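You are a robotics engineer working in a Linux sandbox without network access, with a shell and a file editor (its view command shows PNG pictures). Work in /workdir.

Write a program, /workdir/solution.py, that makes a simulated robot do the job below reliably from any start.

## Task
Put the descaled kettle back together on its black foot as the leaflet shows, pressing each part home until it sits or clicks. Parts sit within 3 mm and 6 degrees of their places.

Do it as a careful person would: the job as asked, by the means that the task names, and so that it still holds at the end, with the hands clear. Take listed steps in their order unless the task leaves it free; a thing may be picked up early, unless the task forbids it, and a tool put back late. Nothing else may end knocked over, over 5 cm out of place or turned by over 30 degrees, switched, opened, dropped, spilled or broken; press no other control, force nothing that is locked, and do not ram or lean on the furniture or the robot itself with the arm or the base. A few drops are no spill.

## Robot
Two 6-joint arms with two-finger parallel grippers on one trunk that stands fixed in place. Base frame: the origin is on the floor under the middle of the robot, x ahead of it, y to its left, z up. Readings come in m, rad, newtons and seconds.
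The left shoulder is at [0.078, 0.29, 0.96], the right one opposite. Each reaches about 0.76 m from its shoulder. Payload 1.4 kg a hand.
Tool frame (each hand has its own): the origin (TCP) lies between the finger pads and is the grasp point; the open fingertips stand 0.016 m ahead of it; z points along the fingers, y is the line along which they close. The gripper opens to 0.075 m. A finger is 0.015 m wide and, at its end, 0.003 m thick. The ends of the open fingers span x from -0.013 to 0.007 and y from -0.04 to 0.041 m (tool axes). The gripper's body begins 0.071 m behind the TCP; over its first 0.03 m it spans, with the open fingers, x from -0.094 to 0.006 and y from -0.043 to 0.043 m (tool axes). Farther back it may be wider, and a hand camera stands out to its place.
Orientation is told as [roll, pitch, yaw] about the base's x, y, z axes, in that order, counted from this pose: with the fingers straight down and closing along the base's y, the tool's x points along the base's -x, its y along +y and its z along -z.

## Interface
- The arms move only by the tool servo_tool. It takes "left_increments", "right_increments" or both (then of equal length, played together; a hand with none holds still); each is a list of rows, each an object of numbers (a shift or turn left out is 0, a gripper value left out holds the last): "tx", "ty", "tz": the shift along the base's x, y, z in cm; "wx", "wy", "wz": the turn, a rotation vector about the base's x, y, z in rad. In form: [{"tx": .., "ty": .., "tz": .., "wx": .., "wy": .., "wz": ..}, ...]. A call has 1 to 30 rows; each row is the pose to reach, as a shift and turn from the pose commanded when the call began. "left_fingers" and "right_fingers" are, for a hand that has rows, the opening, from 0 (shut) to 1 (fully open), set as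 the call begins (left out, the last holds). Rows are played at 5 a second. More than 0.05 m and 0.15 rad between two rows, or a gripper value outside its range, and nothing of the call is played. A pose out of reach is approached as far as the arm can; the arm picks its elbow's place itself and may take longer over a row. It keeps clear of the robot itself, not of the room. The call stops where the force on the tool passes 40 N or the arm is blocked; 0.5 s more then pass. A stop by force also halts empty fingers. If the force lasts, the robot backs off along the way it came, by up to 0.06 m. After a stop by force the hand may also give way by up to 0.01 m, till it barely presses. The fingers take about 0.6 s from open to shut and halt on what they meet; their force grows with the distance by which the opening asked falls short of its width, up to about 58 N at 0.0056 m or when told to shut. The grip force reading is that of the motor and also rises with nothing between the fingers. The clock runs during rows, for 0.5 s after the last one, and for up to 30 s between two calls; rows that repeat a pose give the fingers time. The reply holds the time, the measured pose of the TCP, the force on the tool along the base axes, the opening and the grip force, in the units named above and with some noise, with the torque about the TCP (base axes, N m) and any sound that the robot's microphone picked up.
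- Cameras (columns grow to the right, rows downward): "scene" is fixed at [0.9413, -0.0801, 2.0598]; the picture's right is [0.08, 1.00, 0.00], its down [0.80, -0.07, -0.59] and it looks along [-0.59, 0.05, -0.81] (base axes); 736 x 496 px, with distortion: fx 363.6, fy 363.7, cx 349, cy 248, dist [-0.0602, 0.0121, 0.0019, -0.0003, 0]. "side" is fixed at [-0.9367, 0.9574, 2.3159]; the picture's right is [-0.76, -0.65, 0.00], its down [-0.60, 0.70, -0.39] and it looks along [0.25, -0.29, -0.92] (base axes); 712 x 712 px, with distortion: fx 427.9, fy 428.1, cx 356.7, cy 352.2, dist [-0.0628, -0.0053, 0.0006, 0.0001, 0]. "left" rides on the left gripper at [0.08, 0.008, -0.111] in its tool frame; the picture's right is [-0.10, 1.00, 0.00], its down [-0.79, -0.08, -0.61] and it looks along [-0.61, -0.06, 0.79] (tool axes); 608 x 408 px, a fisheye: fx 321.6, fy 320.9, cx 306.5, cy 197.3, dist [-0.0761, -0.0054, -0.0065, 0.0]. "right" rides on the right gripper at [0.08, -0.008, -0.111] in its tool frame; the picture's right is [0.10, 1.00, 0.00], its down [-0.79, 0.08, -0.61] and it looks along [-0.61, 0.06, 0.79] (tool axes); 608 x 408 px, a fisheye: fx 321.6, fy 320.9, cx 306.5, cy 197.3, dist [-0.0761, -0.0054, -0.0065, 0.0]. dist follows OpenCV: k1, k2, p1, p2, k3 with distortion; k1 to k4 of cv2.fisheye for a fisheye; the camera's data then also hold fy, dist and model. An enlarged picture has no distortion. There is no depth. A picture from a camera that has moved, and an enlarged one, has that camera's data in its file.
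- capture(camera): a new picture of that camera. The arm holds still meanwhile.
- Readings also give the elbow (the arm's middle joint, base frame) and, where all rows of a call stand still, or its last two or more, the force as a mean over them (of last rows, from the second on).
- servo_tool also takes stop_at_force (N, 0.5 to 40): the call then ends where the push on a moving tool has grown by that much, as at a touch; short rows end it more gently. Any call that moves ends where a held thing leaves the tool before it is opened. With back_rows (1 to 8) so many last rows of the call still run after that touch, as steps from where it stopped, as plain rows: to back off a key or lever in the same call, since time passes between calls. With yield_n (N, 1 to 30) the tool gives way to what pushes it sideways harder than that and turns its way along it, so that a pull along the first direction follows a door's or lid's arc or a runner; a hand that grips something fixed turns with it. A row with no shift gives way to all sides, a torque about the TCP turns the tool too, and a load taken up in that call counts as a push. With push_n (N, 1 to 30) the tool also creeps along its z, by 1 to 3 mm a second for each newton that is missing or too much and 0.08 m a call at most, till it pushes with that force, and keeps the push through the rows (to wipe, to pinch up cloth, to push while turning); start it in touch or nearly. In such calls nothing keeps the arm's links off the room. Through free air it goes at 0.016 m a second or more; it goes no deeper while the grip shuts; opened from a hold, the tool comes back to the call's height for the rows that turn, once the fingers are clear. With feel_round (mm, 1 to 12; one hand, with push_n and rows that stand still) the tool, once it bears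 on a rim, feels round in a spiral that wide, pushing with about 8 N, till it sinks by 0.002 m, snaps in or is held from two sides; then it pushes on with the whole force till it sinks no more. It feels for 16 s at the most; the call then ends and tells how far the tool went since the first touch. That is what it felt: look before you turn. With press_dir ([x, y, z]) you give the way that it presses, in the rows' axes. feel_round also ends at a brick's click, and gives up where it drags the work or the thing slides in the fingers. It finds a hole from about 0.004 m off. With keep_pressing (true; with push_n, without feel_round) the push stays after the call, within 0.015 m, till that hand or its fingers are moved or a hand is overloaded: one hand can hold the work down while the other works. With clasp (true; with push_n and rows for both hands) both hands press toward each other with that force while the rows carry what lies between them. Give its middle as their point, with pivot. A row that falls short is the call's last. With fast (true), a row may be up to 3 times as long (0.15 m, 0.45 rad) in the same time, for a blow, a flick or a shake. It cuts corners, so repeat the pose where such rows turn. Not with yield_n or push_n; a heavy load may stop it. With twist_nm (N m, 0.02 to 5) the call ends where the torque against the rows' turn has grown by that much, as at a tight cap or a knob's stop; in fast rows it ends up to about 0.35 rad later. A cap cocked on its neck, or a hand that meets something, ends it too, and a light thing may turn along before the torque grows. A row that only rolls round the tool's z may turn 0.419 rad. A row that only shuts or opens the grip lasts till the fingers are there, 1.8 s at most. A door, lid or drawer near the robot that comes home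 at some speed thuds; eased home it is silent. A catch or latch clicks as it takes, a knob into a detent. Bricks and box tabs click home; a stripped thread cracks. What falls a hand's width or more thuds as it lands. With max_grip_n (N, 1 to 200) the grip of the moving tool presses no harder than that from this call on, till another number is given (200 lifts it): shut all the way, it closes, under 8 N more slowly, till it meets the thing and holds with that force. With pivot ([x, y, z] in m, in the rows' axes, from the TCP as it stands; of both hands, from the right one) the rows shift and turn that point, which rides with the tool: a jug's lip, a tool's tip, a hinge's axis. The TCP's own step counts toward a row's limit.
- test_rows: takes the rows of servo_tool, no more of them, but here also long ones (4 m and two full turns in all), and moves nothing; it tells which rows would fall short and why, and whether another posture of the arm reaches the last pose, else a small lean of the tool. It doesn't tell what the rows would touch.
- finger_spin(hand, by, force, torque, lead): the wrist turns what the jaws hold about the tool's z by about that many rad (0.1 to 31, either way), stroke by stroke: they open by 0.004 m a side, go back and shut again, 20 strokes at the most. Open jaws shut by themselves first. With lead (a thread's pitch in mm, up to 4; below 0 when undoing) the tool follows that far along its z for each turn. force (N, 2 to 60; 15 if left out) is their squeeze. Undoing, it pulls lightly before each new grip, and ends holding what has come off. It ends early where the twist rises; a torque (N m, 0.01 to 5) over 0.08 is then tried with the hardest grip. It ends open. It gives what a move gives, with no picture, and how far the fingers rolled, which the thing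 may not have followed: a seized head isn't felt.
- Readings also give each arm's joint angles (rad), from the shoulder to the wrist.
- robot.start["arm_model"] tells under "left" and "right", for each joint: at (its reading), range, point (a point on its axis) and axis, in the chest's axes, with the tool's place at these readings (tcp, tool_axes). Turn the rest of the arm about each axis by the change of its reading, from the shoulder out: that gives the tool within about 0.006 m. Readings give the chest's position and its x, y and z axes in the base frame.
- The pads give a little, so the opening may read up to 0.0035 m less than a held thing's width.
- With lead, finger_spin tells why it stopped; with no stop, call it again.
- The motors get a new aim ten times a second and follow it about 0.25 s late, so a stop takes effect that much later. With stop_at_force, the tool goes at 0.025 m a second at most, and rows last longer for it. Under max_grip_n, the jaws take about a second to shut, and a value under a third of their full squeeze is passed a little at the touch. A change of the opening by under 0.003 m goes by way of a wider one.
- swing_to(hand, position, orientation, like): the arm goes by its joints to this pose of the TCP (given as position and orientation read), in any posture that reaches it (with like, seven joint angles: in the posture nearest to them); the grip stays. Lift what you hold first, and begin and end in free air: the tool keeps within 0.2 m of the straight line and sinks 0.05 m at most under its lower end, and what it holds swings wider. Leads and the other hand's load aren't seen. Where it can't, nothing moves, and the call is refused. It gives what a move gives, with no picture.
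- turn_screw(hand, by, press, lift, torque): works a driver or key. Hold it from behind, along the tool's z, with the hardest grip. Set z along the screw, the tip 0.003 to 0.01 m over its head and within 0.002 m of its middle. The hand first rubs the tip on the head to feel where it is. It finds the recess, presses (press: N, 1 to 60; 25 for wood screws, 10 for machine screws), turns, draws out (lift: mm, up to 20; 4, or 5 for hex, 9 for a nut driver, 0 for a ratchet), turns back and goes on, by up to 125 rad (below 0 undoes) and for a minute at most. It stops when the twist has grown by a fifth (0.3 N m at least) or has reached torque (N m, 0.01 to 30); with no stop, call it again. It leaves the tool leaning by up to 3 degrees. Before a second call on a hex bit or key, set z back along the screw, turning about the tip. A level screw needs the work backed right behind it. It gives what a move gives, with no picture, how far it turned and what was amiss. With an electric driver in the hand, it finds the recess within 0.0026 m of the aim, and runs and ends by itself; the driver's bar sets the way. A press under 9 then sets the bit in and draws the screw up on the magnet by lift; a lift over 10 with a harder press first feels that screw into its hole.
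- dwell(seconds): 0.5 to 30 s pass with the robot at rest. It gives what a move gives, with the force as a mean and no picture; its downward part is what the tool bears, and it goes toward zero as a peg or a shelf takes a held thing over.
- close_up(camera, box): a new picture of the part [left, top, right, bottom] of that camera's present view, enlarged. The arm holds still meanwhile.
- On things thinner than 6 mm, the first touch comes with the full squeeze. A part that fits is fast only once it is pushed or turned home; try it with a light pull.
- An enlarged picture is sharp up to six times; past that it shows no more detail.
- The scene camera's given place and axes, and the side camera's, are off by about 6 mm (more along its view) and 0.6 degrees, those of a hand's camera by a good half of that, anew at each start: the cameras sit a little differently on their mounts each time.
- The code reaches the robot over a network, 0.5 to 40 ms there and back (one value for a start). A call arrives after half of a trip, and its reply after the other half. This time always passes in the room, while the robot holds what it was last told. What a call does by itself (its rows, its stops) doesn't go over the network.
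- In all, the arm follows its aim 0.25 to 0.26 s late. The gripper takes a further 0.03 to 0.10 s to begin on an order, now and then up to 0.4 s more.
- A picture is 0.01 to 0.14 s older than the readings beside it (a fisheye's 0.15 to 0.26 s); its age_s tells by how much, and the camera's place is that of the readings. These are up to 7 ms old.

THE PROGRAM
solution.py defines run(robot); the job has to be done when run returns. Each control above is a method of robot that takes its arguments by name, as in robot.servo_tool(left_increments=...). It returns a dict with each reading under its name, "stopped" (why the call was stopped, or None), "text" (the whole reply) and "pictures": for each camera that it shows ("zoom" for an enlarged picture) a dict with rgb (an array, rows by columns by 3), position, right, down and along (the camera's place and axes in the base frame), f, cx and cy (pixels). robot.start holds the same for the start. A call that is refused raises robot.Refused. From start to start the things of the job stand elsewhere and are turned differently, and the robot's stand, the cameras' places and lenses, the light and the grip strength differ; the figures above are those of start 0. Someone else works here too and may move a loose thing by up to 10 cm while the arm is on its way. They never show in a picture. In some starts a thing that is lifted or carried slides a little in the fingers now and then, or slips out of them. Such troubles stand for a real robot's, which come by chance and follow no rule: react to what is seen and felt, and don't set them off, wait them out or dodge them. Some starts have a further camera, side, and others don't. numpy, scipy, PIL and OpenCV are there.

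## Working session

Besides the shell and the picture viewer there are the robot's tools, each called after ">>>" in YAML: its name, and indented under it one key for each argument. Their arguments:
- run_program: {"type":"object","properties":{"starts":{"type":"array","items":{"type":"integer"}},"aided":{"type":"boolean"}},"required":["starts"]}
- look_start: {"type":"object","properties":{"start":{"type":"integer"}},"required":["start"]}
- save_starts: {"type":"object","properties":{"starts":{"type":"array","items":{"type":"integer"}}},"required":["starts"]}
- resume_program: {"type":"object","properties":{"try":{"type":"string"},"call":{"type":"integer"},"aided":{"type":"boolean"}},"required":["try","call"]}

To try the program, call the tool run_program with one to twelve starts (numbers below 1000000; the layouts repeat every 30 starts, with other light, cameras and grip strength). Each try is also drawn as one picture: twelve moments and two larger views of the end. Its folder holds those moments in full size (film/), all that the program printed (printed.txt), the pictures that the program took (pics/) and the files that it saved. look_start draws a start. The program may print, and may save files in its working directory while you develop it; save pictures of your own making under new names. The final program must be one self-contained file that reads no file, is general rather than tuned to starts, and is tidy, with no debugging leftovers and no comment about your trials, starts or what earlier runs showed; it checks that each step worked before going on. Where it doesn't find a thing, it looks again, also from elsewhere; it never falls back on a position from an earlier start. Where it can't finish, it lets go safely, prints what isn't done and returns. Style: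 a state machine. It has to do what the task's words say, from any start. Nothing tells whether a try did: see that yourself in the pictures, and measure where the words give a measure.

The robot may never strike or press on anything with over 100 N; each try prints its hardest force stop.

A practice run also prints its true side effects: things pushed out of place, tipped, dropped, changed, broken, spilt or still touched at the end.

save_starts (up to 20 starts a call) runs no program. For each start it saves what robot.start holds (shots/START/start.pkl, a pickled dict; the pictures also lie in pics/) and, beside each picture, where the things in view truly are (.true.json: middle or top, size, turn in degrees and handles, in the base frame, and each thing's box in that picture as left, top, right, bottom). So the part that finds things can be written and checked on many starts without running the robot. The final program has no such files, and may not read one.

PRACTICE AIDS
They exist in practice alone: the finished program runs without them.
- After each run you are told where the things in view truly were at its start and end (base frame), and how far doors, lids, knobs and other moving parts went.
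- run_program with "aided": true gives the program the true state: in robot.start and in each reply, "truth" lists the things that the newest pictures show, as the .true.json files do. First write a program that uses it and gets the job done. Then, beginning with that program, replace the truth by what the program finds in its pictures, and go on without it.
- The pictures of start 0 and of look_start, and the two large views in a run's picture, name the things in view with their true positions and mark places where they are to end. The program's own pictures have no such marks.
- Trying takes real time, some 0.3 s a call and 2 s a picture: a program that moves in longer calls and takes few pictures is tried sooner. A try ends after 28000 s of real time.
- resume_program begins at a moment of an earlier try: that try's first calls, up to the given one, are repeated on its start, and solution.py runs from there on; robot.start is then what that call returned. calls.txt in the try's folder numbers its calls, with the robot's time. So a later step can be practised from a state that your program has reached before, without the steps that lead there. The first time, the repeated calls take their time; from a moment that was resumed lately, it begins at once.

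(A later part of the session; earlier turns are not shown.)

```bash
cd /workdir && cat src/f_parts.py
```

```text
# ------------------------------------------------------------------- parts
# Each part is drawn as it sits in the kettle: z up from its lowest point, x toward the handle.

def foot_shape():
    shape = Shape(2).lathe("black", [(0, 0), (57.5, 0), (57.5, 36), (54.7, 36), (54.7, 44.5), (54.2, 46.2), (53.2, 46.2),
                                     (52.5, 36), (48, 36), (48, 11)])
    shape.mark("any", spokes(np.arange(72) * math.pi / 36) * 47.9 + EZ * 11, EZ).lathe("any", [(48, 11), (0, 11)])
    for side in (-1, 1):
        shape.lathe("any", [(3, 11), (3, 22.5), (1.8, 24.5), (0, 24.5)], (0, side * 31))
        shape.hull("black", [(x, side * y, z) for x in (62, 88) for y, z in ((8.7, 36), (16, 36), (16, 50), (11.5, 50), (8.7, 45))])
    return shape.box("black", (52, 100.5), (-16, 16), (5, 36), 4).finish()


def block_shape():
    shape = Shape(1.2).box("grey", (-15, 15), (-39, 39), (0, 14))
    for side in (-1, 1):
        shape.bore(3.5, (0, side * 31, 14)).bore(8, (0, side * 14, 14)).bore(4.5, (0, side * 31, 0), -EZ)
        shape.patch("yellow", (side * 11.3, side * 13.8), (-20, 20), 14.3)
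    return shape.finish()


def thermostat_shape():
    return Shape(0.8).rod("yellow", 9.5, 8, 18, bevels=(0, 1)).lathe("steel", [(0, 0), (6.5, 0), (7.5, 1.5), (7.5, 8)]).finish()


def plate_shape():
    coil = spokes(np.arange(13) * math.pi / 6)[:, :2] * 3.5 + (29, 6.5)
    shape = Shape(2).rod("steel", 51.5, 0, 3).lathe("copper", coil, smooth=True)
    shape.step = 1.2
    return shape.lathe("steel", [(9, 3), (9, 25), (8, 26), (0, 26)]).finish()


def seal_shape():
    return Shape(1.6).lathe("red", [(46.5, 0), (51.5, 0), (51.5, 16.7), (50.7, 18), (46.5, 18), (46.5, 0)]).finish()


def jug_shape():
    def spout(points):
        x, y, z = points.T / MM
        bulge = np.exp(-(np.arctan2(y, -x) / 0.42) ** 2) * np.clip((z - 95) / 30, 0, 1) ** 2
        return points * (1 + np.outer((np.abs(np.hypot(x, y) - 56.5) < 2) * bulge * 4 / 57, (1, 1, 0)))

    shape = Shape(2).lathe("steel", [(55.5, 0), (57, 0), (57, 125), (55.5, 125), (55.5, 0)])
    shape.step = 1.4
    shape.box("black", (56, 102), (-7.7, 7.7), (0, 15), 2.5).bore(4.3, (95, 0, 15))
    shape.box("black", (56, 80), (-10, 10), (88, 103), 2.5).bore(4.3, (71, 0, 103))
    shape.rod("black", 10, 14, 44, (0, -70)).bore(7.9, (0, -70, 44))
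    shape.rod("black", 9, 40, 70, (38, 0)).bore(6.85, (38, 0, 70))
    shape.box("black", (-49.3, -38.7), (-13.2, 13.2), (61.5, 68))
    for side in (-1, 1):
        shape.box("black", (-49.3, -38.7), (side * 13.2, side * 26), (61.5, 98))
        shape.patch("hole", (-46.7, -41.3), (side * 13.2, side * 17.8), 98)
    return shape.finish(spout)


def pipe_shape():
    return Shape(1).rod("cream", 5.5, 0, 70, bevels=(1, 1)).bore(3.5, (0, 0, 70)).finish()


def filter_shape():
    shape = Shape(1).box("cream", (-2, 2), (-17, 17), (0, 50)).box("cream", (2, 18), (-2, 2), (38, 50))
    for side in (-1, 1):
        shape.mark("grey", [(side * 2, y, z) for y, z in ((-13, 5), (13, 5), (13, 35), (-13, 35))], side * EX)
    return shape.finish()


def gauge_shape():
    return Shape(1).rod("blue", 6.5, 0, 96, bevels=(1, 1)).finish()


def handle_shape():
    shape = Shape(1.4).box("black", (-9, 9), (-11.5, 11.5), (12, 106), 5).box("black", (-33, 13), (-14, 14), (100, 119), 4)
    for x, z in ((0, 0), (-24, 90)):
        shape.lathe("black", [(0, z), (2.8, z), (3.8, z + 1.5), (3.8, z + 12)], (x, 0))
    return shape.patch("hole", (-16.5, -3.5), (-5.5, 5.5), 119).finish()


def switch_shape():
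    shape = Shape(0.9).box("slate", (-21, 21), (-12, 12), (9, 21), 2.5).box("slate", (-6, 6), (-5, 5), (0, 9))
    return shape.bore(3.5, (-13, 0, 21)).patch("hole", (4.5, 13.5), (-4.5, 4.5), 21).finish()


def cap_shape():
    return Shape(0.7).box("red", (-11, 11), (-9.5, 9.5), (7, 16.5), 2).box("red", (-4, 4), (-4, 4), (0, 7)).finish()


def lens_shape():
    return Shape(0.6).lathe("orange", [(0, 0), (2.3, 0), (3, 1), (3, 7), (6, 7), (6, 16), (4, 18.5), (0, 18.5)]).finish()


def lid_shape():
    shape = Shape(2).lathe("black", [(0, 0), (53.4, 0), (54.7, 8), (59.5, 8), (59.5, 11.5), (55, 12), (49, 12), (49, 4), (11, 4)])
    shape.step = 1.2
    return shape.lathe("black", [(11, 4), (11, 16), (7, 16), (7, 28.8), (5.8, 30), (0, 30)]).finish()


def knob_shape():
    return Shape(1).rod("black", 15.8, 0, 21, bevels=(0, 1)).finish()


# The parts come on two boards. One has holders: x, y, half length, half width and height.
BOARD = (160, 135, 8)
HOLDERS = {"cap": (-125, 95, 8.5, 8.5, 7), "lens": (-125, 25, 7.7, 7.7, 7), "near thermostat": (-125, -40, 12, 12, 7),
           "far thermostat": (-65, -40, 12, 12, 7), "switch": (-60, 25, 9.5, 10.5, 8), "filter": (-50, 100, 21.5, 6.5, 14),
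           "pipe": (25, 100, 10, 10, 18), "gauge": (5, 40, 11, 11, 20), "handle": (110, 77, 16, 13.5, 36)}


def board_shape(holders=()):
    length, width, top = BOARD
    shape = Shape(5).box("wood", (-length, length), (-width, width), (0, top))
    shape.step = 1.6
    for x, y, a, b, height in holders:
        shape.box("wood", (x - a, x + a), (y - b, y + b), (top, top + height))
        shape.patch("hole", (x - a + 4, x + a - 4), (y - b + 4, y + b - 4), top + height)
    return shape.finish()


Pinch = namedtuple("Pinch", "point axis width penalty", defaults=[0.0])
Grasp = namedtuple("Grasp", "tool point width penalty")


class Kind:
    """What is known of a sort of part.

    turns: how many turns about its z look alike; entry: mm from first touch to its seat;
    pinches: where it can be held; spots: where it can be pressed; drops: mm above its seat
    at which it may be let go to slide home; paint: the colour that gives it away.
    """

    ROUND = 24
    PADS = (((0, 11), 0.5), ((-1, 7), 0.1), ((-2, 2), 0.0), ((-6, 7), 0.8), ((2.5, 12), 1.1), ((-3.5, 12), 1.0),
            ((0, 13.7), 1.6), ((4.2, 13.7), 2.4))

    def __init__(self, shape, paint, turns, entry, pinches, spots, drops=(0, 2, 4), steepest=180, pads=PADS, usual=np.s_[:1],
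                 weight=0.2, approach=0, reversible=False):
        self.shape, self.paint, self.turns, self.entry = shape, paint, turns, entry * MM
        self.weight, self.centre, self.approach = weight, shape.skin.mean(0), max(approach, entry + 12) * MM
        self.spots, self.drops = np.array(spots, float) * MM, np.array(drops) * MM
        self.spins = np.array([upright(yaw=2 * math.pi * k / turns) for k in range(turns)])
        self.flips = [np.eye(4)] + [turned(np.eye(4), EX * math.pi, shape.middle)] * reversible
        self._take_grasps([grasp for pinch in pinches for grasp in self._grasps(pinch, steepest, pads)])
        self.tree, self.girth = cKDTree(shape.skin), np.median(np.ptp(shape.skin, axis=0)) / 2
        self.rests = self._rests()
        self.name, self.usual_rests = None, self.rests[usual]
        angles = [self._tipping_angle(rest) / DEG for rest in self.rests]
        self.steady_rests = [(rest, (20 / angle) ** 2) for rest, angle in zip(self.rests, angles) if angle > 10]

    def _grasps(self, pinch, steepest, pads):
        for side in (1, -1)[:1 if self.turns > 1 and not any(pinch.point[:2]) and not pinch.axis[2] else 2]:
            for lean in (np.add.outer((-180, -90, 0, 90), (10, 20, 27, 33, 38, 45, 52, 57, 63, 70, 80, 90))).ravel():
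                y = side * pinch.axis
                z = rot(y * lean * DEG) @ (EX if pinch.axis[2] else -EZ)
                R = np.array([np.cross(y, z), y, z]).T
                for (across, ahead), penalty in pads if abs(lean) <= steepest else ():
                    point = np.multiply(pinch.point, MM)
                    yield Grasp(pose(R, point - R @ (across, 0, ahead) * MM), point, pinch.width * MM, pinch.penalty + penalty)

    def variants(self, T):
        """The poses that look like T; a round part's first one has its x level."""
        if self.turns == self.ROUND and abs(T[2, 2]) < 0.999:
            T = T @ upright(yaw=math.atan2(-T[2, 0], T[2, 1]))
        return np.concatenate([T @ flip @ self.spins for flip in self.flips])

    def _take_grasps(self, grasps):
        self.grasps = grasps
        self.tools, _, self.widths, self.penalties = map(np.array, zip(*grasps))

    def with_holds(self, spurned, present):
        """The same kind, wary of grasps like some that have failed, and with the present one if there is any."""
        kind = copy.copy(self)
        kind._take_grasps(self.grasps + [present] * bool(present))
        for tool in spurned:
            unlike = np.linalg.norm((self.tools - tool) * (1, 1, 1, 150), axis=(1, 2))
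            kind.penalties[:len(unlike)] += np.exp(-unlike ** 2)
        return kind

    def tipping_into(self, rest):
        """Poses with a side of the part level, from which it tips into a rest by itself."""
        for side in (EX, EY, -EX, -EY) if self.turns < self.ROUND else [unit(rest[2, :3] * (1, 1, 0))]:
            if 0.8 < rest[2, :3] @ side < 0.95:
                T = turned(rest, swing(rest[:3, :3] @ side, EZ), carry(rest, self.centre))
                yield shifted(T, -EZ * carry(T, self.shape.skin)[:, 2].min())

    def _tipping_angle(self, rest):
        points = carry(rest, np.vstack([self.shape.skin, self.shape.core])) - carry(rest, self.centre)
        depth = -points[:, 2].min()
        base = points[points[:, 2] < 0.6 * MM - depth] @ spokes(np.arange(16) * math.pi / 8).T
        return math.atan2(base.max(0).min(), depth)

    def _rests(self):
        """The ways it can lie on a level top at z = 0, standing first and then the steadiest."""
        shape = self.shape
        points = np.vstack([shape.skin, shape.core + shape.facing * shape.rounding[:, None]])
        planes = ConvexHull(points - self.centre).equations
        planes = planes[np.argsort(-planes[:, 3])]
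        downs = []
        for down, height in zip(planes[:, :3], -planes[:, 3]):
            if all((self.spins[:, :3, :3] @ other @ down).max() < 0.95 for other in downs):
                if (planes[:, :3] @ down * height + planes[:, 3]).max() < 1e-6:
                    downs.append(down)
        rotations = [rot(swing(down, -EZ)) for down in sorted(downs, key=lambda down: down[2] > -0.99)]
        return [pose(R, -np.r_[(R @ shape.middle)[:2], (points @ R[2]).min()]) for R in rotations]


def make_kinds():
    def circle(radius, z):
        return spokes((np.arange(6) + 0.5) * math.pi / 3) * radius + EZ * z

    round_, deep = Kind.ROUND, (((-6, 2), 0.0),)
    kinds = {
        "foot": Kind(foot_shape(), "black", 1, 0,
                     [Pinch(out * 52.7 + EZ * 31, out, 9.5) for out in spokes(np.arange(45, 330, 15) * DEG)],
                     [], steepest=50, pads=(((-1, 9), 0.0),), weight=1.2),
        "block": Kind(block_shape(), "grey", 2, 14,
                      [Pinch((0, y, z), EX, 30, y / 24) for y in (0, 12, 24) for z in (10, 4)] + [Pinch((5, 0, 7), EZ, 14, 1)],
                      [(0, 0, 14)]),
        "thermostat": Kind(thermostat_shape(), "yellow", round_, 8,
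                           [Pinch((0, 0, 15.5), EX, 19), Pinch((0, 0, 12.5), EX, 19, 0.3), Pinch((0, 0, 4), EX, 15, 0.5)], [(0, 0, 18)]),
        "plate": Kind(plate_shape(), "copper", round_, 10, [Pinch((0, 0, 18), EX, 18)], [(0, 0, 26)], steepest=60, weight=1.2),
        "seal": Kind(seal_shape(), "red", round_, 7, [Pinch((49, 0, 14), EX, 5)], circle(49, 18), steepest=50),
        "jug": Kind(jug_shape(), "steel", 1, 14,
                    [Pinch(out * 56.2 + EZ * 116, out, 4) for out in spokes(np.r_[45:136:15, -135:-44:15] * DEG)],
                    circle(56.2, 125), steepest=50, pads=deep, weight=2),
        "pipe": Kind(pipe_shape(), "cream", round_, 26,
                     [Pinch((0, 0, 65), EX, 11), Pinch((0, 0, 50), EX, 11, 0.5), Pinch((0, 0, 35), EX, 11, 0.5)],
                     [(0, 0, 70)], drops=(0, 8, 15), approach=91, reversible=True),
        "filter": Kind(filter_shape(), "cream", 1, 30,
                       [Pinch((0, 0, 45), EY, 34), Pinch((0, 0, 25), EY, 34, 0.5), Pinch((11, 0, 45), EY, 4, 0.5),
                        Pinch((0, 10, 25), EZ, 50, 1), Pinch((0, -10, 25), EZ, 50, 1),
                        Pinch((0, 12, 15), EX, 4, 1), Pinch((0, -12, 15), EX, 4, 1)], [(3, 0, 50)], drops=(0, 10, 18),
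                       usual=np.s_[2:5], approach=67),
        "gauge": Kind(gauge_shape(), "blue", round_, 26,
                      [Pinch((0, 0, 88), EX, 13), Pinch((0, 0, 70), EX, 13, 0.5), Pinch((0, 0, 50), EX, 13, 0.5)],
                      [(0, 0, 96)], reversible=True),
        "handle": Kind(handle_shape(), "black", 1, 12,
                       [Pinch((0, 0, z), axis, width, 0.3) for z in (35, 55, 75) for axis, width in ((EX, 18), (EY, 23))]
                       + [Pinch((-10, 0, 110), EY, 28), Pinch((-10, 0, 110), EX, 46, 0.3)], [(-20, 0, 119)],
                       usual=np.s_[:2], weight=0.6),
        "switch": Kind(switch_shape(), "slate", 1, 9,
                       [Pinch((0, 0, 16.5), EY, 24), Pinch((0, 0, 16.5), EX, 42, 0.4), Pinch((0, 0, 12), EY, 24, 0.3),
                        Pinch((0, 0, 12), EX, 42, 0.5), Pinch((0, 0, 4), EX, 12, 0.5), Pinch((0, 0, 4), EY, 10, 0.5)], [(-2, 0, 21)]),
        "cap": Kind(cap_shape(), "red", 2, 7,
                    [Pinch((0, 0, 14.3), EY, 19), Pinch((0, 0, 14.3), EX, 22), Pinch((0, 0, 10), EY, 19, 0.3),
                     Pinch((0, 0, 10), EX, 22, 0.3), Pinch((0, 0, 2), EY, 8, 0.5), Pinch((0, 0, 2), EX, 8, 0.5)], [(0, 0, 17)]),
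        "lens": Kind(lens_shape(), "orange", round_, 7, [Pinch((0, 0, 14.3), EX, 12), Pinch((0, 0, 10), EX, 12, 0.3)], [(0, 0, 18.5)]),
        "lid": Kind(lid_shape(), "black", round_, 8, [Pinch((0, 0, 23), EX, 14), Pinch((0, 0, 11), EX, 22, 0.3)],
                    [(0, 0, 30)], steepest=60, weight=0.6),
        "knob": Kind(knob_shape(), "black", round_, 14, [Pinch((0, 0, 13), EX, 32), Pinch((0, 0, 6), EX, 32, 0.3)], [(0, 0, 21)]),
    }
    for name, kind in kinds.items():
        kind.name = name
    return kinds


# The leaflet's steps: part, its kind, the part that it sits on, and where on that one (mm).
LEAFLET = [
    ("foot", "foot", None, None),
    ("control block", "block", "foot", (0, 0, 11)),
    ("first thermostat", "thermostat", "control block", (0, 14, 6)),
    ("second thermostat", "thermostat", "control block", (0, -14, 6)),
    ("heating plate", "plate", "foot", (0, 0, 36.5)),
    ("seal ring", "seal", "foot", (0, 0, 39.5)),
    ("jug", "jug", "foot", (0, 0, 36)),
    ("steam pipe", "pipe", "jug", (38, 0, 44)),
    ("limescale filter", "filter", "jug", (-44, 0, 68)),
    ("water gauge", "gauge", "jug", (0, -70, 18)),
    ("handle", "handle", "jug", (95, 0, 3)),
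    ("switch block", "switch", "handle", (-10, 0, 110)),
    ("rocker cap", "cap", "switch block", (9, 0, 14)),
    ("pilot lens", "lens", "switch block", (-13, 0, 14)),
    ("lid", "lid", "jug", (0, 0, 117)),
    ("knob", "knob", "lid", (0, 0, 16)),
]

# Cross-sections of a finger in the tool frame: z, its back (x), and its inner and outer face (y from the jaw).
FINGER = np.array([(16, -6.4, 0, 3), (-11.4, -30.4, 0.4, 7.8), (-48.6, -63.8, 2.1, 23.3)])
FINGER_FRONT = 6


def finger_shape(side):
    sections = [[(x, side * y, min(z, 15.4)) for x in (FINGER_FRONT - 0.6, back + 0.6) for y in (inner + 0.6, outer - 0.6)]
                for z, back, inner, outer in FINGER]
    shape = Shape(1.2).hull("black", sections[0] + sections[1], 0.6).hull("black", sections[1] + sections[2], 0.6)
    shape.step = 6
    shape.box("black", (-90, FINGER_FRONT), (side * 2.1, side * 24), (-68, -50))
    return shape.keep_edges(lambda p, t: (p[:, 2] > 15) | ((np.abs(t[:, 2]) > 0.3) & (p[:, 2] > -48) & (p[:, 0] > -45))).finish()


def palm_shape():
    shape = Shape(4).box("black", (-88, -1), (-43, 43), (-86, -68)).rod("black", 28.5, -230, -86, (-44, 0))
    shape.box("black", (-90, -75), (-43, 43), (-68, -50))
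    return shape.keep_edges(lambda p, t: (np.abs(t[:, 2]) > 0.3) & (np.abs(p[:, 2] + 128) < 13)).finish()
```

```bash
cd /workdir && cat src/g_arm.py
```

```text
# -------------------------------------------------------------------- arms

def finger_balls():
    """Spheres (x, y, z, radius) that fill one finger; the ones farther back are padded."""
    balls, z = [], 14.5
    while z > -66:
        back, inner, outer = (np.interp(-z, -FINGER[:, 0], FINGER[:, k]) for k in (1, 2, 3))
        radius = (outer - inner) / 2
        back = min(back, -7) if z > -48 else -90
        for x in np.linspace(back + radius, FINGER_FRONT - radius, round((FINGER_FRONT - back) / radius / 1.8)):
            balls.append((x, outer - radius, z, radius + max(0, -z - 10) * 0.06))
        z -= 1.5 * radius
    return np.array(balls) * MM


FINGER_BALLS = finger_balls()
PALM_BALLS = np.array([(x, y, -77, 19) for x in (-77, -55, -33, -11) for y in (-32, -11, 11, 32)]
                      + [(-44, 0, z, 38) for z in (-105, -135, -165, -200)]
                      + [(80, 0, -114, 25), (55, 0, -105, 14), (35, 0, -100, 14), (10, 0, -95, 16)]) * MM


def hand_balls(width):
    finger = FINGER_BALLS + (0, width / 2, 0, 0)
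    return np.vstack([finger, finger * (1, -1, 1, 1), PALM_BALLS])


def eased(length, pace):
    """Shares of a way for each row, at no more than a pace: a soft start and a softer end."""
    count = math.ceil(1.75 * length / pace) + 3
    left = 1 - np.arange(1, count + 1) / count
    return 1 - left ** 3 * (4 - 3 * left)


class Lag:
    """How far each joint stays behind its aim: a steady part, and friction against its last move."""

    FRICTION = np.array([4, 14, 6, 3, 5, 6]) * 1e-3

    def __init__(self):
        self.values = np.column_stack([np.zeros(6), self.FRICTION])
        self.covariance = np.zeros((6, 2, 2))
        self.forget(4)

    def forget(self, amount):
        self.covariance += amount * np.array([np.diag([0.003, 0.07 * friction]) ** 2 for friction in self.FRICTION])

    def expect(self, way):
        return self.values[:, 0] + way * self.values[:, 1]

    def learn(self, way, lag, noise):
        for joint in np.flatnonzero(way):
            row, P = np.array([1, way[joint]]), self.covariance[joint]
            surprise = lag[joint] - row @ self.values[joint]
            P[0, 0] += max(0, abs(surprise) - 3.5 * noise[joint]) ** 2
            gain = P @ row / (row @ P @ row + noise[joint] ** 2)
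            self.values[joint] += gain * surprise
            P -= np.outer(gain, row @ P)


class Arm:
    """One arm: where it truly is, and how to move it despite friction and play.

    Joint angles are the true ones unless they are called read.
    """

    # How far off the arm's base (shift, turn) and its joints' zeros may be.
    DOUBTS = np.r_[np.array([8, 5, 5]) * MM, np.array([0.2, 0.9, 0.1, 0.4, 0.5, 0.6, 2.2, 1.6, 2.2]) * DEG]
    FLEX = np.array([0, 0.045, 0.07, 0.16, 0, 0]) * DEG
    PLAY = 0.16 * DEG
    SLOP = doubt(2, 0.35)
    STIFFNESS = np.array([65, 65, 65, 22, 9, 9.0])
    # Sets of joints with which a small correction can be made, and how unsteady each joint is (m).
    TEAMS = np.array(list(itertools.product((False, True), repeat=6)))[1:]
    UNSTEADY = np.array([0.4, 0.7, 0.6, 0.35, 0.3, 0.15]) * MM

    def __init__(self, robot, name):
        self.robot, self.name = robot, name
        self.side = 1 if name == "left" else -1
        start = robot.start
        self.chain = Chain(start["arm_model"][name], np.array(start["chest position"]))
        self.errors = np.zeros(len(self.DOUBTS))
        self.aim = self._read_pose(start)
        self.lens, self.white = Lens(start["pictures"][name]), np.full(3, 140)
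        self.flange = Frame(np.eye(4))
        self.tool = Frame(np.eye(4), self.flange, self.SLOP)
        self.camera = Frame(inv(self.aim) @ given_pose(start["pictures"][name]), self.tool, doubt(3.5, 0.25))
        self.fingers = [Frame(np.eye(4), self.tool, shape=finger_shape(side)) for side in (1, -1)]
        self.hand = self.fingers + [Frame(np.eye(4), self.tool, shape=palm_shape())]
        self.read_joints = self.chain.solve(self.aim)[0]
        self.trail, self.lag = np.zeros(6), Lag()
        self.held, self.adrift = None, False
        self.note(start)

    def _read_pose(self, reply):
        turn = Rotation.from_euler("xyz", reply[self.name + "_orientation"]).as_matrix()
        return pose(turn @ FINGERS_DOWN, reply[self.name + "_position"])

    def base(self, errors):
        return shifted(turned(np.eye(4), errors[3:6], self.chain.points[0]), errors[:3])

    def give(self, q, trail):
        """How far flex and play take each joint beyond its reading."""
        torques = self.chain.sag_torques(q)
        load = np.tanh(torques / 0.1)
        return self.FLEX * torques + self.PLAY * (load + (1 - np.abs(load)) * trail)

    def pose_with(self, joints, errors):
        """The tool's pose for joint angles that lack only the errors of their zeros."""
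        return self.base(errors) @ self.chain.forward(joints + errors[6:])[0]

    def pose_at(self, q):
        return self.pose_with(q - self.errors[6:], self.errors)

    def solve(self, T):
        q, margin = self.chain.solve(inv(self.base(self.errors)) @ T, self.errors[6:])
        return q + self.errors[6:], margin

    def within_limits(self, q):
        return np.clip(q, *(self.chain.limits + self.errors[6:, None] + (0.03, -0.03)).T)

    def displaced(self, q, shift):
        """Joint angles with the tool shifted, and turned no more than its reach demands."""
        T = shifted(self.pose_at(q), shift)
        across = np.cross(unit((T[:3, 3] - self.chain.points[0]) * (1, 1, 0)), EZ)
        pitches = np.array([0, 5, -5, 10, -10, 15, 20, -20, 25, 30, 40, 50, 60, 75]) * DEG
        choices, margins = self.solve(np.array([turned(T, across * pitch) for pitch in pitches]))
        return self.within_limits(choices[np.minimum(margins, 0.06).argmax()]) if norm(shift) else q

    def distance(self, start, end):
        """How long a move by the joints is at its fastest stretch, with turns counted as lengths."""
        poses = self.pose_at(np.linspace(start, end, 9))
        turns = rotvec(poses[1:, :3, :3] @ np.swapaxes(poses[:-1, :3, :3], 1, 2))
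        return 8 * np.linalg.norm([np.diff(poses[:, :3, 3], axis=0), 0.33 * turns], axis=2).max()

    def note(self, reply):
        """Take in the readings of a reply; the tool's pose is read more finely than the joints are."""
        joints = self.chain.solve(self._read_pose(reply))[0]
        step = joints - self.read_joints
        self.trail = np.clip(self.trail - step / self.PLAY, -1, 1)
        self.reply, self.read_joints = reply, joints
        self.q = joints + self.errors[6:] + self.give(joints, self.trail)
        self.flange.local = self.pose_at(self.q)
        kept = math.exp(-norm(step) / 2)
        self.tool.local = blend(np.eye(4), self.tool.local, kept)
        self.tool.covariance = 0.92 * kept ** 2 * (self.tool.covariance - self.SLOP) + self.SLOP
        self.width = reply[self.name + "_gripper_width"]
        self.force = np.array(reply[self.name + "_contact_force"])
        for finger, side in zip(self.fingers, (1, -1)):
            finger.local = upright(y=side * self.width / 2)

    def balls(self, q, extra):
        """Centres and radii of spheres about the arm's links and of extra ones that ride with the tool."""
        T, points, _ = self.chain.forward(q)
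        base = self.base(self.errors)
        shares = np.array([(0, 2, 1, 0, 0, 0), (0, 1, 2, 0, 0, 0), (0, 0, 3, 0, 0, 0), (0, 0, 2.25, 0.75, 0, 0),
                           (0, 0, 1.5, 1.5, 0, 0), (0, 0, 0.75, 2.25, 0, 0), (0, 0, 0, 3, 0, 0), (0, 0, 0, 0, 0, 3)]) / 3
        centres = np.concatenate([carry_each(base @ T, extra[:, :3]), carry(base, shares @ points)], -2)
        return centres, np.r_[extra[:, 3], 0.06, 0.06, 0.06, 0.07, 0.065, 0.06, 0.05, 0.075]

    def _play(self, aims, width=None, **options):
        """Send commanded poses as rows."""
        if width is not None:
            options[self.name + "_fingers"] = float(np.clip(width / WIDEST, 0, 1))
        for first in range(0, len(aims), 30):
            steps = [gap(self.aim, aim) for aim in aims[first:first + 30]]
            rows = [dict(zip(("tx", "ty", "tz", "wx", "wy", "wz"), np.r_[shift * 100, turn].round(5).tolist())) for shift, turn in steps]
            reply = self.robot.servo_tool(**{self.name + "_increments": rows}, **options)
            self.note(reply)
            self.aim = aims[first + len(rows) - 1]
            if reply["stopped"] or "out of reach" in reply["text"]:
                self.aim, self.adrift = self._read_pose(reply), True
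            if reply["stopped"]:
                raise Setback(f"the {self.name} arm was stopped: {reply['stopped']}")

    def lead(self, q, force, point):
        """How far beyond their places the joints must aim to bring a force to bear at a point of the tool."""
        T, points, axes = self.chain.forward(q)
        return np.cross(axes, carry(T, point) - points) @ force / self.STIFFNESS

    def follow(self, path, width=None, leads=None):
        """Go through joint angles, aiming ahead by their lag. Further leads mean that the hand is in touch."""
        aims, way, trail, first = [], np.zeros(6), self.trail, self.read_joints
        for before, q, lead in zip([self.q, *path], path, np.broadcast_to(0.0 if leads is None else leads, np.shape(path))):
            way = np.clip(way + (q - before) / 8e-4, -1, 1)
            trail = np.where(np.abs(way) > 0.6, -np.sign(way), trail)
            read = q - self.errors[6:] - self.give(q - self.errors[6:], trail) + self.lag.expect(way)
            if self.held:
                lead = lead + self.lead(q, EZ * self.held.kind.weight, carry(self.held.local, self.held.kind.centre))
            aims.append(self.chain.forward(read + lead)[0])
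        shift, turn = gap(self.aim, aims[0])
        count = math.ceil(max(norm(shift) / 0.045, norm(turn) / 0.14))
        self._play([blend(self.aim, aims[0], k / count) for k in range(1, count)] + aims + aims[-1:], width)
        moved = self.read_joints - first
        self.lag.forget(0.02 + min(norm(moved), 1))
        if leads is None and not self.adrift:
            noise = np.hypot(0.002, 0.9 * MM * np.linalg.norm(np.linalg.pinv(self.chain.jacobian(self.q, np.zeros(3)))[:, :3], axis=1))
            self.lag.learn(np.where(np.abs(way) > 0.9, way, np.sign(moved) * (np.abs(moved) > 2 * noise)), read - self.read_joints, noise)
        else:
            self.tool.covariance = self.SLOP

    def line_to(self, T, pace):
        """Joint angles that take the tool along a straight line."""
        start, end = self.flange.T, T @ inv(self.tool.local)
        shift, turn = gap(start, end)
        path, margins = self.solve(np.array([blend(start, end, share) for share in eased(max(norm(shift), 0.2 * norm(turn)), pace)]))
        if margins[-1] < -0.15:
            raise Setback(f"the {self.name} arm cannot reach that far")
        return self.within_limits(path)

    def glide(self, T, pace=0.01, width=None):
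        self.follow(self.line_to(T, pace), width)

    def bear(self, T, force, point, pace=3 * MM):
        """Go to a pose in touch with something, pushing down at a point of the tool as the way ends."""
        path = self.line_to(T, pace)
        self.follow(path, leads=np.outer(np.linspace(0, 1, len(path)), self.lead(path[-1], -EZ * force, point)))

    def touch_down(self, T):
        """Sink toward a pose in short steps, until the hand stays behind."""
        height = self.tool.T[2, 3] - T[2, 3]
        for rest in np.linspace(height, 0, 2 + int(height / 0.006))[1:]:
            self.follow(self.line_to(shifted(T, EZ * rest), 0.01)[-1:], leads=0.0)
            if self.tool.T[2, 3] - T[2, 3] > rest + 4 * MM:
                break

    def withdraw(self, shift):
        """Move out of touch."""
        self.follow(self.line_to(shifted(self.tool.T, shift), 6 * MM), leads=0.0)

    def settle(self, T, slack, point=(0, 0, 0)):
        """Correct, with as few joints as will do, until a point of the tool is within a slack of where a
        pose would have it: sideways and in height (mm), and in tilt and heading (degrees)."""
        slack = np.take(slack, [0, 0, 1, 2, 2, 3]) * np.repeat([MM, DEG], 3)
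        for attempt in range(8):
            miss = np.r_[carry(T, point) - carry(self.tool.T, point), gap(self.tool.T, T)[1]] / slack
            if max(norm(miss[:2]), *np.abs(miss[2:])) < 1 + 0.06 * attempt:
                break
            if norm((miss * slack)[:3]) > 5 * MM or norm((miss * slack)[3:]) > 3 * DEG:
                self.glide(T, 6 * MM)
                continue
            J = self.chain.jacobian(self.q, point) / slack[:, None]
            steps = [np.linalg.lstsq(np.vstack([J * team, 60 * np.eye(6)]), np.r_[miss, np.zeros(6)])[0] for team in self.TEAMS]
            costs = [norm(miss - J @ step) ** 2 + norm(self.UNSTEADY[team] / 1.5 / slack[0]) ** 2 for step, team in zip(steps, self.TEAMS)]
            self.follow(self.q + np.outer(eased(MM, 1), steps[np.argmin(costs)]))

    def sweep(self, corners, width=None):
        """Move by the joints through some postures, easing in and out of each."""
        pace = 0.036 if self.held else 0.044
        self.follow(np.vstack([start + np.outer(eased(self.distance(start, end), pace), end - start)
                               for start, end in zip([self.q, *corners], corners)]), width)
        if self.adrift:
            self.anchor()

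    def anchor(self):
        """Make sure of the commanded pose, from which rows count, after a row has fallen short."""
        reading = {key: self.reply[f"{self.name}_{key}"] for key in ("position", "orientation")}
        aim = self._read_pose(self.reply)
        try:
            self.note(self.robot.swing_to(hand=self.name, like=self.reply[self.name + "_joint angles"], **reading))
        except self.robot.Refused:
            return
        self.aim, self.adrift = aim, False

    def set_fingers(self, width, **options):
        self._play([self.aim] * 2, width, **options)

    def picture(self, points=None):
        """A new picture from the hand: the whole view, or enlarged about some points."""
        if points is None:
            return Picture(self.robot.capture(camera=self.name)["pictures"][self.name], self.camera, self.white)
        pixels = np.clip(self.lens.pixels(carry(inv(self.camera.T), points)), 0, self.lens.size - 1)
        half = np.clip(np.ptp(pixels, axis=0).max() / 2, 50, self.lens.size[1] / 2 - 2)
        middle = np.clip((pixels.min(0) + pixels.max(0)) / 2, half, self.lens.size - 1 - half)
        box = [int(value) for value in (*(middle - half), *(middle + half))]
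        return Picture(self.robot.close_up(camera=self.name, box=box)["pictures"]["zoom"], self.camera, self.white)

    def posture(self, x, y, z, yaw=0, pitch=0, lean=0):
        """Joint angles for a tool pose told for the left arm, mirrored for the right (angles in degrees)."""
        place = np.array([x, self.side * y, z])
        out = unit((place - self.chain.points[0]) * (1, 1, 0))
        turn = rot(np.cross(out, EZ) * pitch * DEG) @ rot(out * self.side * lean * DEG) @ rot(EZ * self.side * yaw * DEG)
        return self.within_limits(self.solve(pose(turn @ FINGERS_DOWN, place))[0])

    @property
    def parked(self):
        return self.posture(0.2, 0.36, 1.08, 23, 40)
```

```bash
cd /workdir && cat src/h_bench.py src/j_room.py
```

```text
# ------------------------------------------------------------ the workplace

ZONE = np.array([(0.16, 0.78), (-0.72, 0.68)])
# Front and top (mm) of the slab that carries the arms.
STAND = (170, 860)


class Part(Frame):
    def __init__(self, name, kind, host, seat):
        super().__init__(np.eye(4), None, doubt((2, 2, 0.3), (0.1, 0.1, 1.5)), kind.shape)
        self.name, self.kind, self.host = name, kind, host
        self.seat = upright(*np.multiply(seat, MM)) if host else None
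        self.known = self.seated = False
        self.spurned = []

    @property
    def goal(self):
        return self.host.T @ self.seat

    def goal_near(self, T):
        """Of the seated poses that look alike, the one nearest to T."""
        goal = self.goal
        R = goal[:3, :3].T @ T[:3, :3]
        yaw, pitch = math.atan2(R[1, 0] - R[0, 1], R[0, 0] + R[1, 1]), 2 * math.pi / self.kind.turns
        return goal @ upright(yaw=yaw if self.kind.turns == Kind.ROUND else round(yaw / pitch) * pitch)

    def miss(self):
        """Shift and turn from the part's seat to where it is."""
        return gap(self.goal_near(self.T), self.T)

    def within(self, height, aside, degrees):
        """Whether the part is that near to its seat."""
        shift, turn = self.miss()
        return shift[2] < height and norm(shift[:2]) < aside and norm(turn) < degrees * DEG

    @property
    def entered(self):
        return self.host is not None and self.within(self.kind.entry - MM, 4 * MM, 9)


class Bench:
    """What the robot believes about the table, the boards, the parts and its own arms."""

    # The room on the table and the leaflet's near left corner, from the middle of the board with the holders.
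    ROOM = np.array([(-0.198, 0.31), (-0.285, 0.85)])
    LEAFLET_CORNER = np.array([0.235, 0.36])

    def __init__(self, robot):
        self.robot = robot
        self.arms = [Arm(robot, name) for name in ("left", "right")]
        self.rack = Frame(np.eye(4), shape=board_shape(HOLDERS.values()))
        self.boards = [self.rack, Frame(np.eye(4), shape=board_shape())]
        self.stand = Frame(np.eye(4), shape=Shape(40).box("any", (-90, STAND[0]), (-460, 460), (780, STAND[1])).finish())
        kinds, named = make_kinds(), {}
        for name, kind, host, seat in LEAFLET:
            named[name] = Part(name, kinds[kind], named.get(host), seat)
        self.kinds, self.parts, self.foot = kinds, list(named.values()), named["foot"]
        self.site = None

    @property
    def known(self):
        return [part for part in self.parts if part.known and (self.foot.known or self.foot not in part.line())]

    @property
    def lying(self):
        return [part for part in self.known if not self.holder(part)]

    def holder(self, part):
        return next((arm for arm in self.arms if arm.tool in part.line()), None)

    def finals(self, site):
        """Each part's pose in the finished kettle, with the foot at a site unless it stands in place already."""
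        poses = {}
        for part in self.parts:
            poses[part] = part.T if part.seated else poses[part.host] @ part.seat if part.host else site
        return poses

    def kettle_at(self, site):
        """Points on the finished kettle."""
        return np.vstack([carry(T, part.shape.skin[part.shape.skin_rank < 0.1]) for part, T in self.finals(site).items()])

    @property
    def fixtures(self):
        return self.boards + self.known

    @property
    def screens(self):
        return self.fixtures + [piece for arm in self.arms for piece in arm.hand] + [self.stand]

    def in_zone(self, points, margin=-0.004):
        """Which points lie over the part of the table where the job's things may be."""
        own = carry(inv(self.rack.T), points)[..., :2]
        clear = (own[..., 0] < self.LEAFLET_CORNER[0] - 0.014 - margin) | (own[..., 1] > self.LEAFLET_CORNER[1] + margin)
        return clear & ((own > self.ROOM[:, 0] + margin) & (own < self.ROOM[:, 1] - margin)).all(-1)

    def other(self, arm):
        return self.arms[1 - self.arms.index(arm)]

    def ground(self, points, rim=0.0):
        """Height of the table, or of a board grown by a rim, under some points."""
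        height = np.full(points.shape[:-1], TABLE_TOP)
        for board in self.boards:
            own = np.abs(carry(inv(board.T), points)[..., :2]) - np.array(BOARD[:2]) * MM
            height[own.max(-1) < rim] = TABLE_TOP + BOARD[2] * MM
        return height

    def lift_of(self, shape, T):
        """How far a body floats over what is under it."""
        points = carry(T, shape.skin)
        return float((points[:, 2] - self.ground(points, -1.5 * MM)).min())

    def rest_of(self, kind, T, degrees):
        """The pose in which a part lies still on a level top, if one is that near to T."""
        ups = np.array([(rest @ spin)[2, :3] for rest in kind.rests for spin in kind.spins])
        up = ups[np.argmax(ups @ T[2, :3])]
        if kind.turns == Kind.ROUND:
            up = np.r_[unit(T[2, :2]) * norm(up[:2]), up[2]]
        if up @ T[2, :3] < math.cos(degrees * DEG):
            return None
        T = turned(T, swing(T[:3, :3] @ up, EZ), carry(T, kind.shape.middle))
        T = shifted(T, -EZ * self.lift_of(kind.shape, T))
        points = carry(T, kind.shape.skin)
        return T if points[:, 2].min() < self.ground(points.mean(0), 3 * MM) + MM else None


def colour_score(picture, body, screens):
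    """How well a body's visible skin has its colours, and the share of it that is in view."""
    T, shape = body.T, body.shape
    index = shape.skin_from(carry(inv(T), picture.eye), 500)
    points = carry(T, shape.skin[index])
    seen = picture.open_to(points, [s for s in screens if s is not body])
    if seen.sum() < 3:
        return 0.0, 0.0
    colours = picture.sample(picture.pixels(points[seen])) / picture.white
    return float(likeness(colours, shape.skin_paint[index[seen]]).mean()), float(seen.mean())


def verdict(pictures, body, screens):
    """From 0 to 1, how well pictures bear out a body's edges and colours."""
    total, weight, best_seen = 0.0, 1e-9, 0.0
    for picture in pictures:
        if picture.faces(body):
            colour, seen = colour_score(picture, body, screens)
            length, found = Match(picture, body, screens, MM, 3).support()
            total, weight, best_seen = total + found * min(1.0, 0.15 + colour), weight + length, max(best_seen, seen)
    return total / weight * min(1.0, 0.4 + best_seen)


def at_height(picture, pixels, z):
    rays = picture.rays(pixels)
    return picture.eye + rays * (z - picture.eye[2]) / np.minimum(rays[..., 2:], -0.05)


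def table_colour(pictures):
    """The table top's colour in a camera: the least red of what covers the work zone."""
    grid = np.array(list(itertools.product(np.arange(0.33, 0.63, 0.01), np.arange(-0.5, 0.5, 0.01), [TABLE_TOP])))
    pixels = [picture.pixels(grid) for picture in pictures]
    colours = np.vstack([picture.sample(at, 1)[picture.holds(at)] for picture, at in zip(pictures, pixels)])
    colours = colours[colours.sum(1) > np.percentile(colours.sum(1), 35)]
    return np.median(colours[np.argsort(colours[:, 0] / colours[:, 1])[:len(colours) // 2]], axis=0)


class Scan:
    """A picture laid out over the table, for finding parts whose places are not known."""

    STEP = 2 * MM
    HEIGHT = TABLE_TOP + 0.018

    def __init__(self, bench, picture):
        self.bench, self.picture = bench, picture
        self.edge_maps, self.shadows = {}, {}
        x, y = np.meshgrid(*(np.arange(*span, self.STEP) for span in ZONE), indexing="ij")
        grid = np.stack([x, y, np.full_like(x, self.HEIGHT)], -1)
        pixels = picture.pixels(grid)
        inside = picture.holds(pixels) & (np.linalg.norm(grid - picture.eye, axis=-1) < picture.lens.focal[0] / 650)
        window = (ndimage.find_objects(inside.astype(int)) or [np.s_[:3, :3]])[0]
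        self.grid, self.inside = grid[window].astype(np.float32), inside[window]
        level = int(np.clip(math.log2(picture.scale(self.grid.mean((0, 1))) * self.STEP), 0, 4))
        self.colours = picture.sample(pixels[window], level) / picture.white
        self.covered = 1 - 0.95 * bareness(self.colours)
        logs, block = np.log(self.colours + 0.15), np.ones((3, 3), np.uint8)
        contrast = (cv2.dilate(logs, block) - cv2.erode(logs, block)).max(2)
        self.contrast = contrast ** 2 / (contrast ** 2 + 0.22 ** 2)

    def edge_map(self, level):
        if level not in self.edge_maps:
            self.edge_maps[level] = EdgeMap(self.picture, level)
        return self.edge_maps[level]

    def _shadow(self, body):
        """The cells that a known body accounts for."""
        T, shadow = self.shadows.get(id(body), (None, None))
        if T is None or np.abs(T - body.T).max() > 2e-3:
            eye, grid = self.picture.eye, self.grid[::2, ::2].reshape(-1, 3).astype(float)
            depth = TABLE_TOP + (BOARD[2] + 1) * MM if body in self.bench.boards else TABLE_TOP - 5 * MM
            points = carry(inv(body.T), eye + (grid - eye) * (depth - eye[2]) / (self.HEIGHT - eye[2]))
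            shadow = body.shape.hides(carry(inv(body.T), eye), points)
            if body in self.bench.boards:
                shadow |= np.abs((np.abs(points[:, :2]) / MM - BOARD[:2]).max(1)) < 3
            self.shadows[id(body)] = body.T, shadow
        return shadow

    def hunches(self, kind, count):
        """Places with a kind's colours and with edges that nothing known explains, likeliest first."""
        taken = np.any([self._shadow(body) for body in self.bench.fixtures + self.picture.blinds], axis=0)
        taken = taken.reshape(self.inside[::2, ::2].shape).repeat(2, 0).repeat(2, 1)[:len(self.grid), :self.grid.shape[1]]
        free = self.inside & ~ndimage.binary_dilation(taken) & self.bench.in_zone(self.grid)
        heat = likeness(self.colours, PAINT_NAMES.index(kind.paint)) * free
        if kind.paint == "copper":
            radii = np.hypot(*np.mgrid[-24:25, -24:25]) * self.STEP / MM
            steel = likeness(self.colours, PAINT_NAMES.index("steel")) * free
            rings = [(heat * self.contrast, abs(radii - 29) < 3), (steel, abs(radii - 41) < 6), (steel, radii < 22)]
            heat = np.prod([cv2.filter2D(layer.astype(np.float32), -1, ring / ring.sum()) for layer, ring in rings], axis=0)
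        else:
            heat *= self.covered * (0.1 + cv2.dilate(self.contrast * free, np.ones((3, 3))))
            heat = cv2.GaussianBlur(heat.astype(np.float32), (0, 0), 0.4 * kind.shape.radius / self.STEP)
        peaks = (heat == ndimage.maximum_filter(heat, int(1.4 * kind.shape.radius / self.STEP) | 1)) & (heat > 0.012)
        return self.grid[peaks][np.argsort(-heat[peaks])[:count]].astype(float)

    def examine(self, kind, point, rests):
        """The best pose of a kind near a point, and its verdict."""
        picture, shape, bench = self.picture, kind.shape, self.bench
        scale = picture.scale(point)
        edges = self.edge_map(int(np.clip(math.log2(shape.radius * scale / 12), 0, 4)))
        guesses = []
        for rest in rests:
            turns = kind.turns if abs(rest[2, 2]) > 0.99 else 1
            point = at_height(picture, picture.pixels(point), bench.ground(point) + carry(rest, shape.middle)[2])
            for yaw in np.arange(0, 360 / turns, 15) * DEG:
                T = upright(*point[:2], bench.ground(point), yaw) @ rest
                body = Frame(T, shape=shape)
                outline = outline_of(picture, [body], None, 2 * edges.stride)
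                shift, worth = edges.slide(*outline, (shape.radius + 4 * MM) * scale)
                pixel, middle = picture.pixels(body.middle) + shift, body.middle
                rise = bench.ground(at_height(picture, pixel, middle[2])) - bench.ground(point)
                body.local = shifted(T, at_height(picture, pixel, middle[2] + rise) - middle)
                guesses.append((worth * (0.3 + 0.7 * colour_score(picture, body, [])[0]), body.T))
        guesses.sort(key=lambda guess: -guess[0])
        results = [(0.0, None)]
        for worth, T in guesses[:4]:
            if worth > max(0.12, 0.8 * guesses[0][0]):
                results.append(self._polish(kind, T))
        return max(results, key=lambda result: result[0])

    def _polish(self, kind, T):
        bench, reach = self.bench, max(2.5, 0.14 * kind.shape.radius / MM)
        uneven = np.ptp(bench.ground(carry(T, kind.shape.skin), 3 * MM) + bench.ground(carry(T, kind.shape.skin), -3 * MM)) > 0
        tilt = 12 if uneven else 3
        pivot = Frame(pose(None, carry(T, kind.shape.middle)), None, doubt((8, 8, 3 if uneven else 1), (tilt, tilt, 12)))
        body = Frame(inv(pivot.T) @ T, pivot, shape=kind.shape)
        fit([self.picture], [body], bench.known, [pivot], (reach, 0.7 * reach, 0.4 * reach, 1.5, 1), spacing=3)
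        return verdict([self.picture], body, bench.fixtures), body.T

    def find(self, kind, rests, count):
        """Verdicts and poses of what looks like a kind, best first."""
        results = []
        for point in self.hunches(kind, count):
            results.append(self.examine(kind, point, rests))
            if results[-1][0] > 0.72:
                break
        return sorted([result for result in results if result[0] > 0.25], key=lambda result: -result[0])

    def find_board(self, board, side):
        """Lay a board where the most wood is, on one side of the robot."""
        wood = np.where(self.inside, likeness(self.colours, PAINT_NAMES.index("wood")) - 0.3, 0).astype(np.float32)
        heat = cv2.blur(wood, tuple(round(2 * size * MM / self.STEP) for size in BOARD[1::-1]), borderType=cv2.BORDER_CONSTANT)
        x, y, _ = self.grid.reshape(-1, 3)[np.where(self.grid[..., 1] * side > 0, heat, -1).argmax()]
        board.local, board.covariance = upright(x, y, TABLE_TOP), doubt((20, 20, 0.05), (0.02, 0.02, 4))
        matches, _ = fit([self.picture], [board], [], [board], (28, 20, 12, 8, 5, 3, 1.5))
        return score(matches)


# ------------------------------------------------------ clearance and routes

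ROUGH_HAND = np.vstack([PALM_BALLS[:16:5] + (0, 0, 0, 0.02), PALM_BALLS[3:13:3] + (0, 0, 0, 0.02), PALM_BALLS[16:],
                        np.array([(x, y, z, r) for y in (-42, 0, 42) for x, z, r in ((-3, 0, 22), (-18, -35, 32), (-62, -52, 32))]) * MM])


def load_balls(shape, local):
    """Spheres on the skin of a part that rides with the tool."""
    points = carry(local, shape.skin[shape.skin_rank < 160 / len(shape.skin)])
    return np.column_stack([points, np.full(len(points), 0.06 * shape.radius)])


class Room:
    """All that one arm has to keep clear of, as it stands now."""

    WALL = -0.32
    LEAFLET_SLOPE = 0.35
    FAR = 0.016

    def __init__(self, bench, arm, bodies=None, partner=None):
        """By default it holds the parts that are in no hand, and the other arm where it is."""
        self.bench, self.arm = bench, arm
        self.bodies = bench.lying if bodies is None else bodies
        holders = bench.rack.shape.skin[bench.rack.shape.skin[:, 2] > (BOARD[2] + 1) * MM]
        points = np.vstack([carry(bench.rack.T, holders)] + [carry(body.T, body.shape.skin) for body in self.bodies])
        self.fine = cKDTree(points)
        self.coarse = cKDTree(points[np.unique(np.round(points / 0.007), axis=0, return_index=True)[1]])
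        other = bench.other(arm)
        centres, radii = other.balls(np.array([other.q] if partner is None else partner), ROUGH_HAND)
        stands = [each.chain.points[0] * (1, 1, 0) + EZ * z for each in bench.arms for z in (0.88, 0.94)]
        trunk = [(-0.03, 0, z) for z in np.arange(0.9, 1.4, 0.07)]
        self.centres = np.vstack([centres.reshape(-1, 3), trunk, stands])
        self.radii = np.r_[np.tile(radii, len(centres)), [0.07] * len(trunk), [0.06] * len(stands)]
        self.movers = len(self.radii) - len(stands) - len(trunk)

    def gaps(self, centres, radii, far=FAR):
        """The least free distance about each set of spheres, told only up to some way off."""
        gaps = centres[..., 2] - self.bench.ground(centres, 0.7 * radii + MM)
        small = radii < 0.008
        for tree, group in ((self.fine, small), (self.coarse, ~small)):
            if group.any():
                near = tree.query(centres[..., group, :], distance_upper_bound=radii[group].max() + far)[0]
                gaps[..., group] = np.minimum(gaps[..., group], near)
        x, y, z = np.moveaxis(carry(inv(self.bench.rack.T), centres), -1, 0)
        leaflet = np.maximum(Bench.LEAFLET_CORNER[0] + self.LEAFLET_SLOPE * z - x, y - Bench.LEAFLET_CORNER[1])
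        return np.minimum((np.minimum(gaps, np.minimum(y - self.WALL, leaflet)) - radii).min(-1), far)

    def clearance(self, q, riders, far=FAR):
        """The same for the whole arm in some postures, with spheres that ride with its tool."""
        centres, radii = self.arm.balls(q, riders)
        large = np.flatnonzero((radii > 0.012) | (np.arange(len(radii)) % 6 == 0))
        apart = np.linalg.norm(centres[..., large, None, :] - self.centres, axis=-1) - self.radii - radii[large, None]
        apart[..., large >= len(riders), self.movers:] = far
        slab = np.linalg.norm(np.maximum(centres[..., ::2] - np.multiply(STAND, MM), 0), axis=-1) - radii - 0.01
        return np.min([self.gaps(centres, radii, far), apart.min((-1, -2)), slab.min(-1)], axis=0)

    def _ways(self, end, first, last):
        """Lists of postures from the arm's own to another, by ever higher and wider detours."""
        arm = self.arm
        levels = [0] + [level for level in np.arange(0.80, 1.12, 0.025) if level > min(first[2], last[2])]
        detours = [(max(level - first[2], 0) + max(level - last[2], 0) + (0 if aside is None else 0.02 + abs(aside)), level, aside)
                   for level in levels for aside in (None, 0, -0.06, 0.06, -0.12, 0.12)]
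        for _, level, aside in sorted(detours, key=lambda detour: detour[0]):
            rise, sink = (arm.displaced(q, EZ * max(level - place[2], 0)) for q, place in ((arm.q, first), (end, last)))
            corners = [rise] if level > first[2] else []
            if aside is not None:
                middle = (rise + sink) / 2
                corners.append(arm.displaced(middle, np.array([aside, 0, max(level - arm.pose_at(middle)[2, 3], 0)])))
            yield corners + ([sink] if level > last[2] else []) + [end]

    def route(self, end, riders):
        """Postures that lead the arm to another one: as low as is safe, and with no load over the open jug."""
        arm = self.arm
        first, last = (arm.pose_at(q)[:3, 3] for q in (arm.q, end))
        at_ends = np.clip(self.clearance(np.array([arm.q, end]), riders), (-0.02, -MM), 6 * MM) - 1.5 * MM
        open_tops = [body.T[:2, 3] for body in self.bodies if arm.held and body.kind.name == "jug"
                     and min(norm(body.T[:2, 3] - place[:2]) for place in (first, last)) > 0.06]
        best = (np.inf, None)
        for number, corners in enumerate(self._ways(end, first, last)):
            if best[0] <= 0.15 * MM * number:
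                break
            path = np.vstack([np.linspace(a, b, 2 + int(arm.distance(a, b) / 0.012)) for a, b in zip([arm.q, *corners], corners)])
            places = arm.pose_at(path)[:, :2, 3]
            away = np.linalg.norm(places[:, None] - (first[:2], last[:2]), axis=2)
            free = self.clearance(path, riders)
            if (free >= np.minimum((at_ends + 0.03 * away).min(1), 5 * MM)).all():
                lack = (np.minimum((at_ends + 0.15 * away).min(1), 0.013) - free).clip(0).max()
                over = sum((np.linalg.norm(places - top, axis=1) < np.minimum(0.06 + 0.2 * away.min(1), 0.08)).any() for top in open_tops)
                best = min(best, (lack + (0.15 * number + 6 * over) * MM, corners), key=lambda route: route[0])
        return best[1]
```

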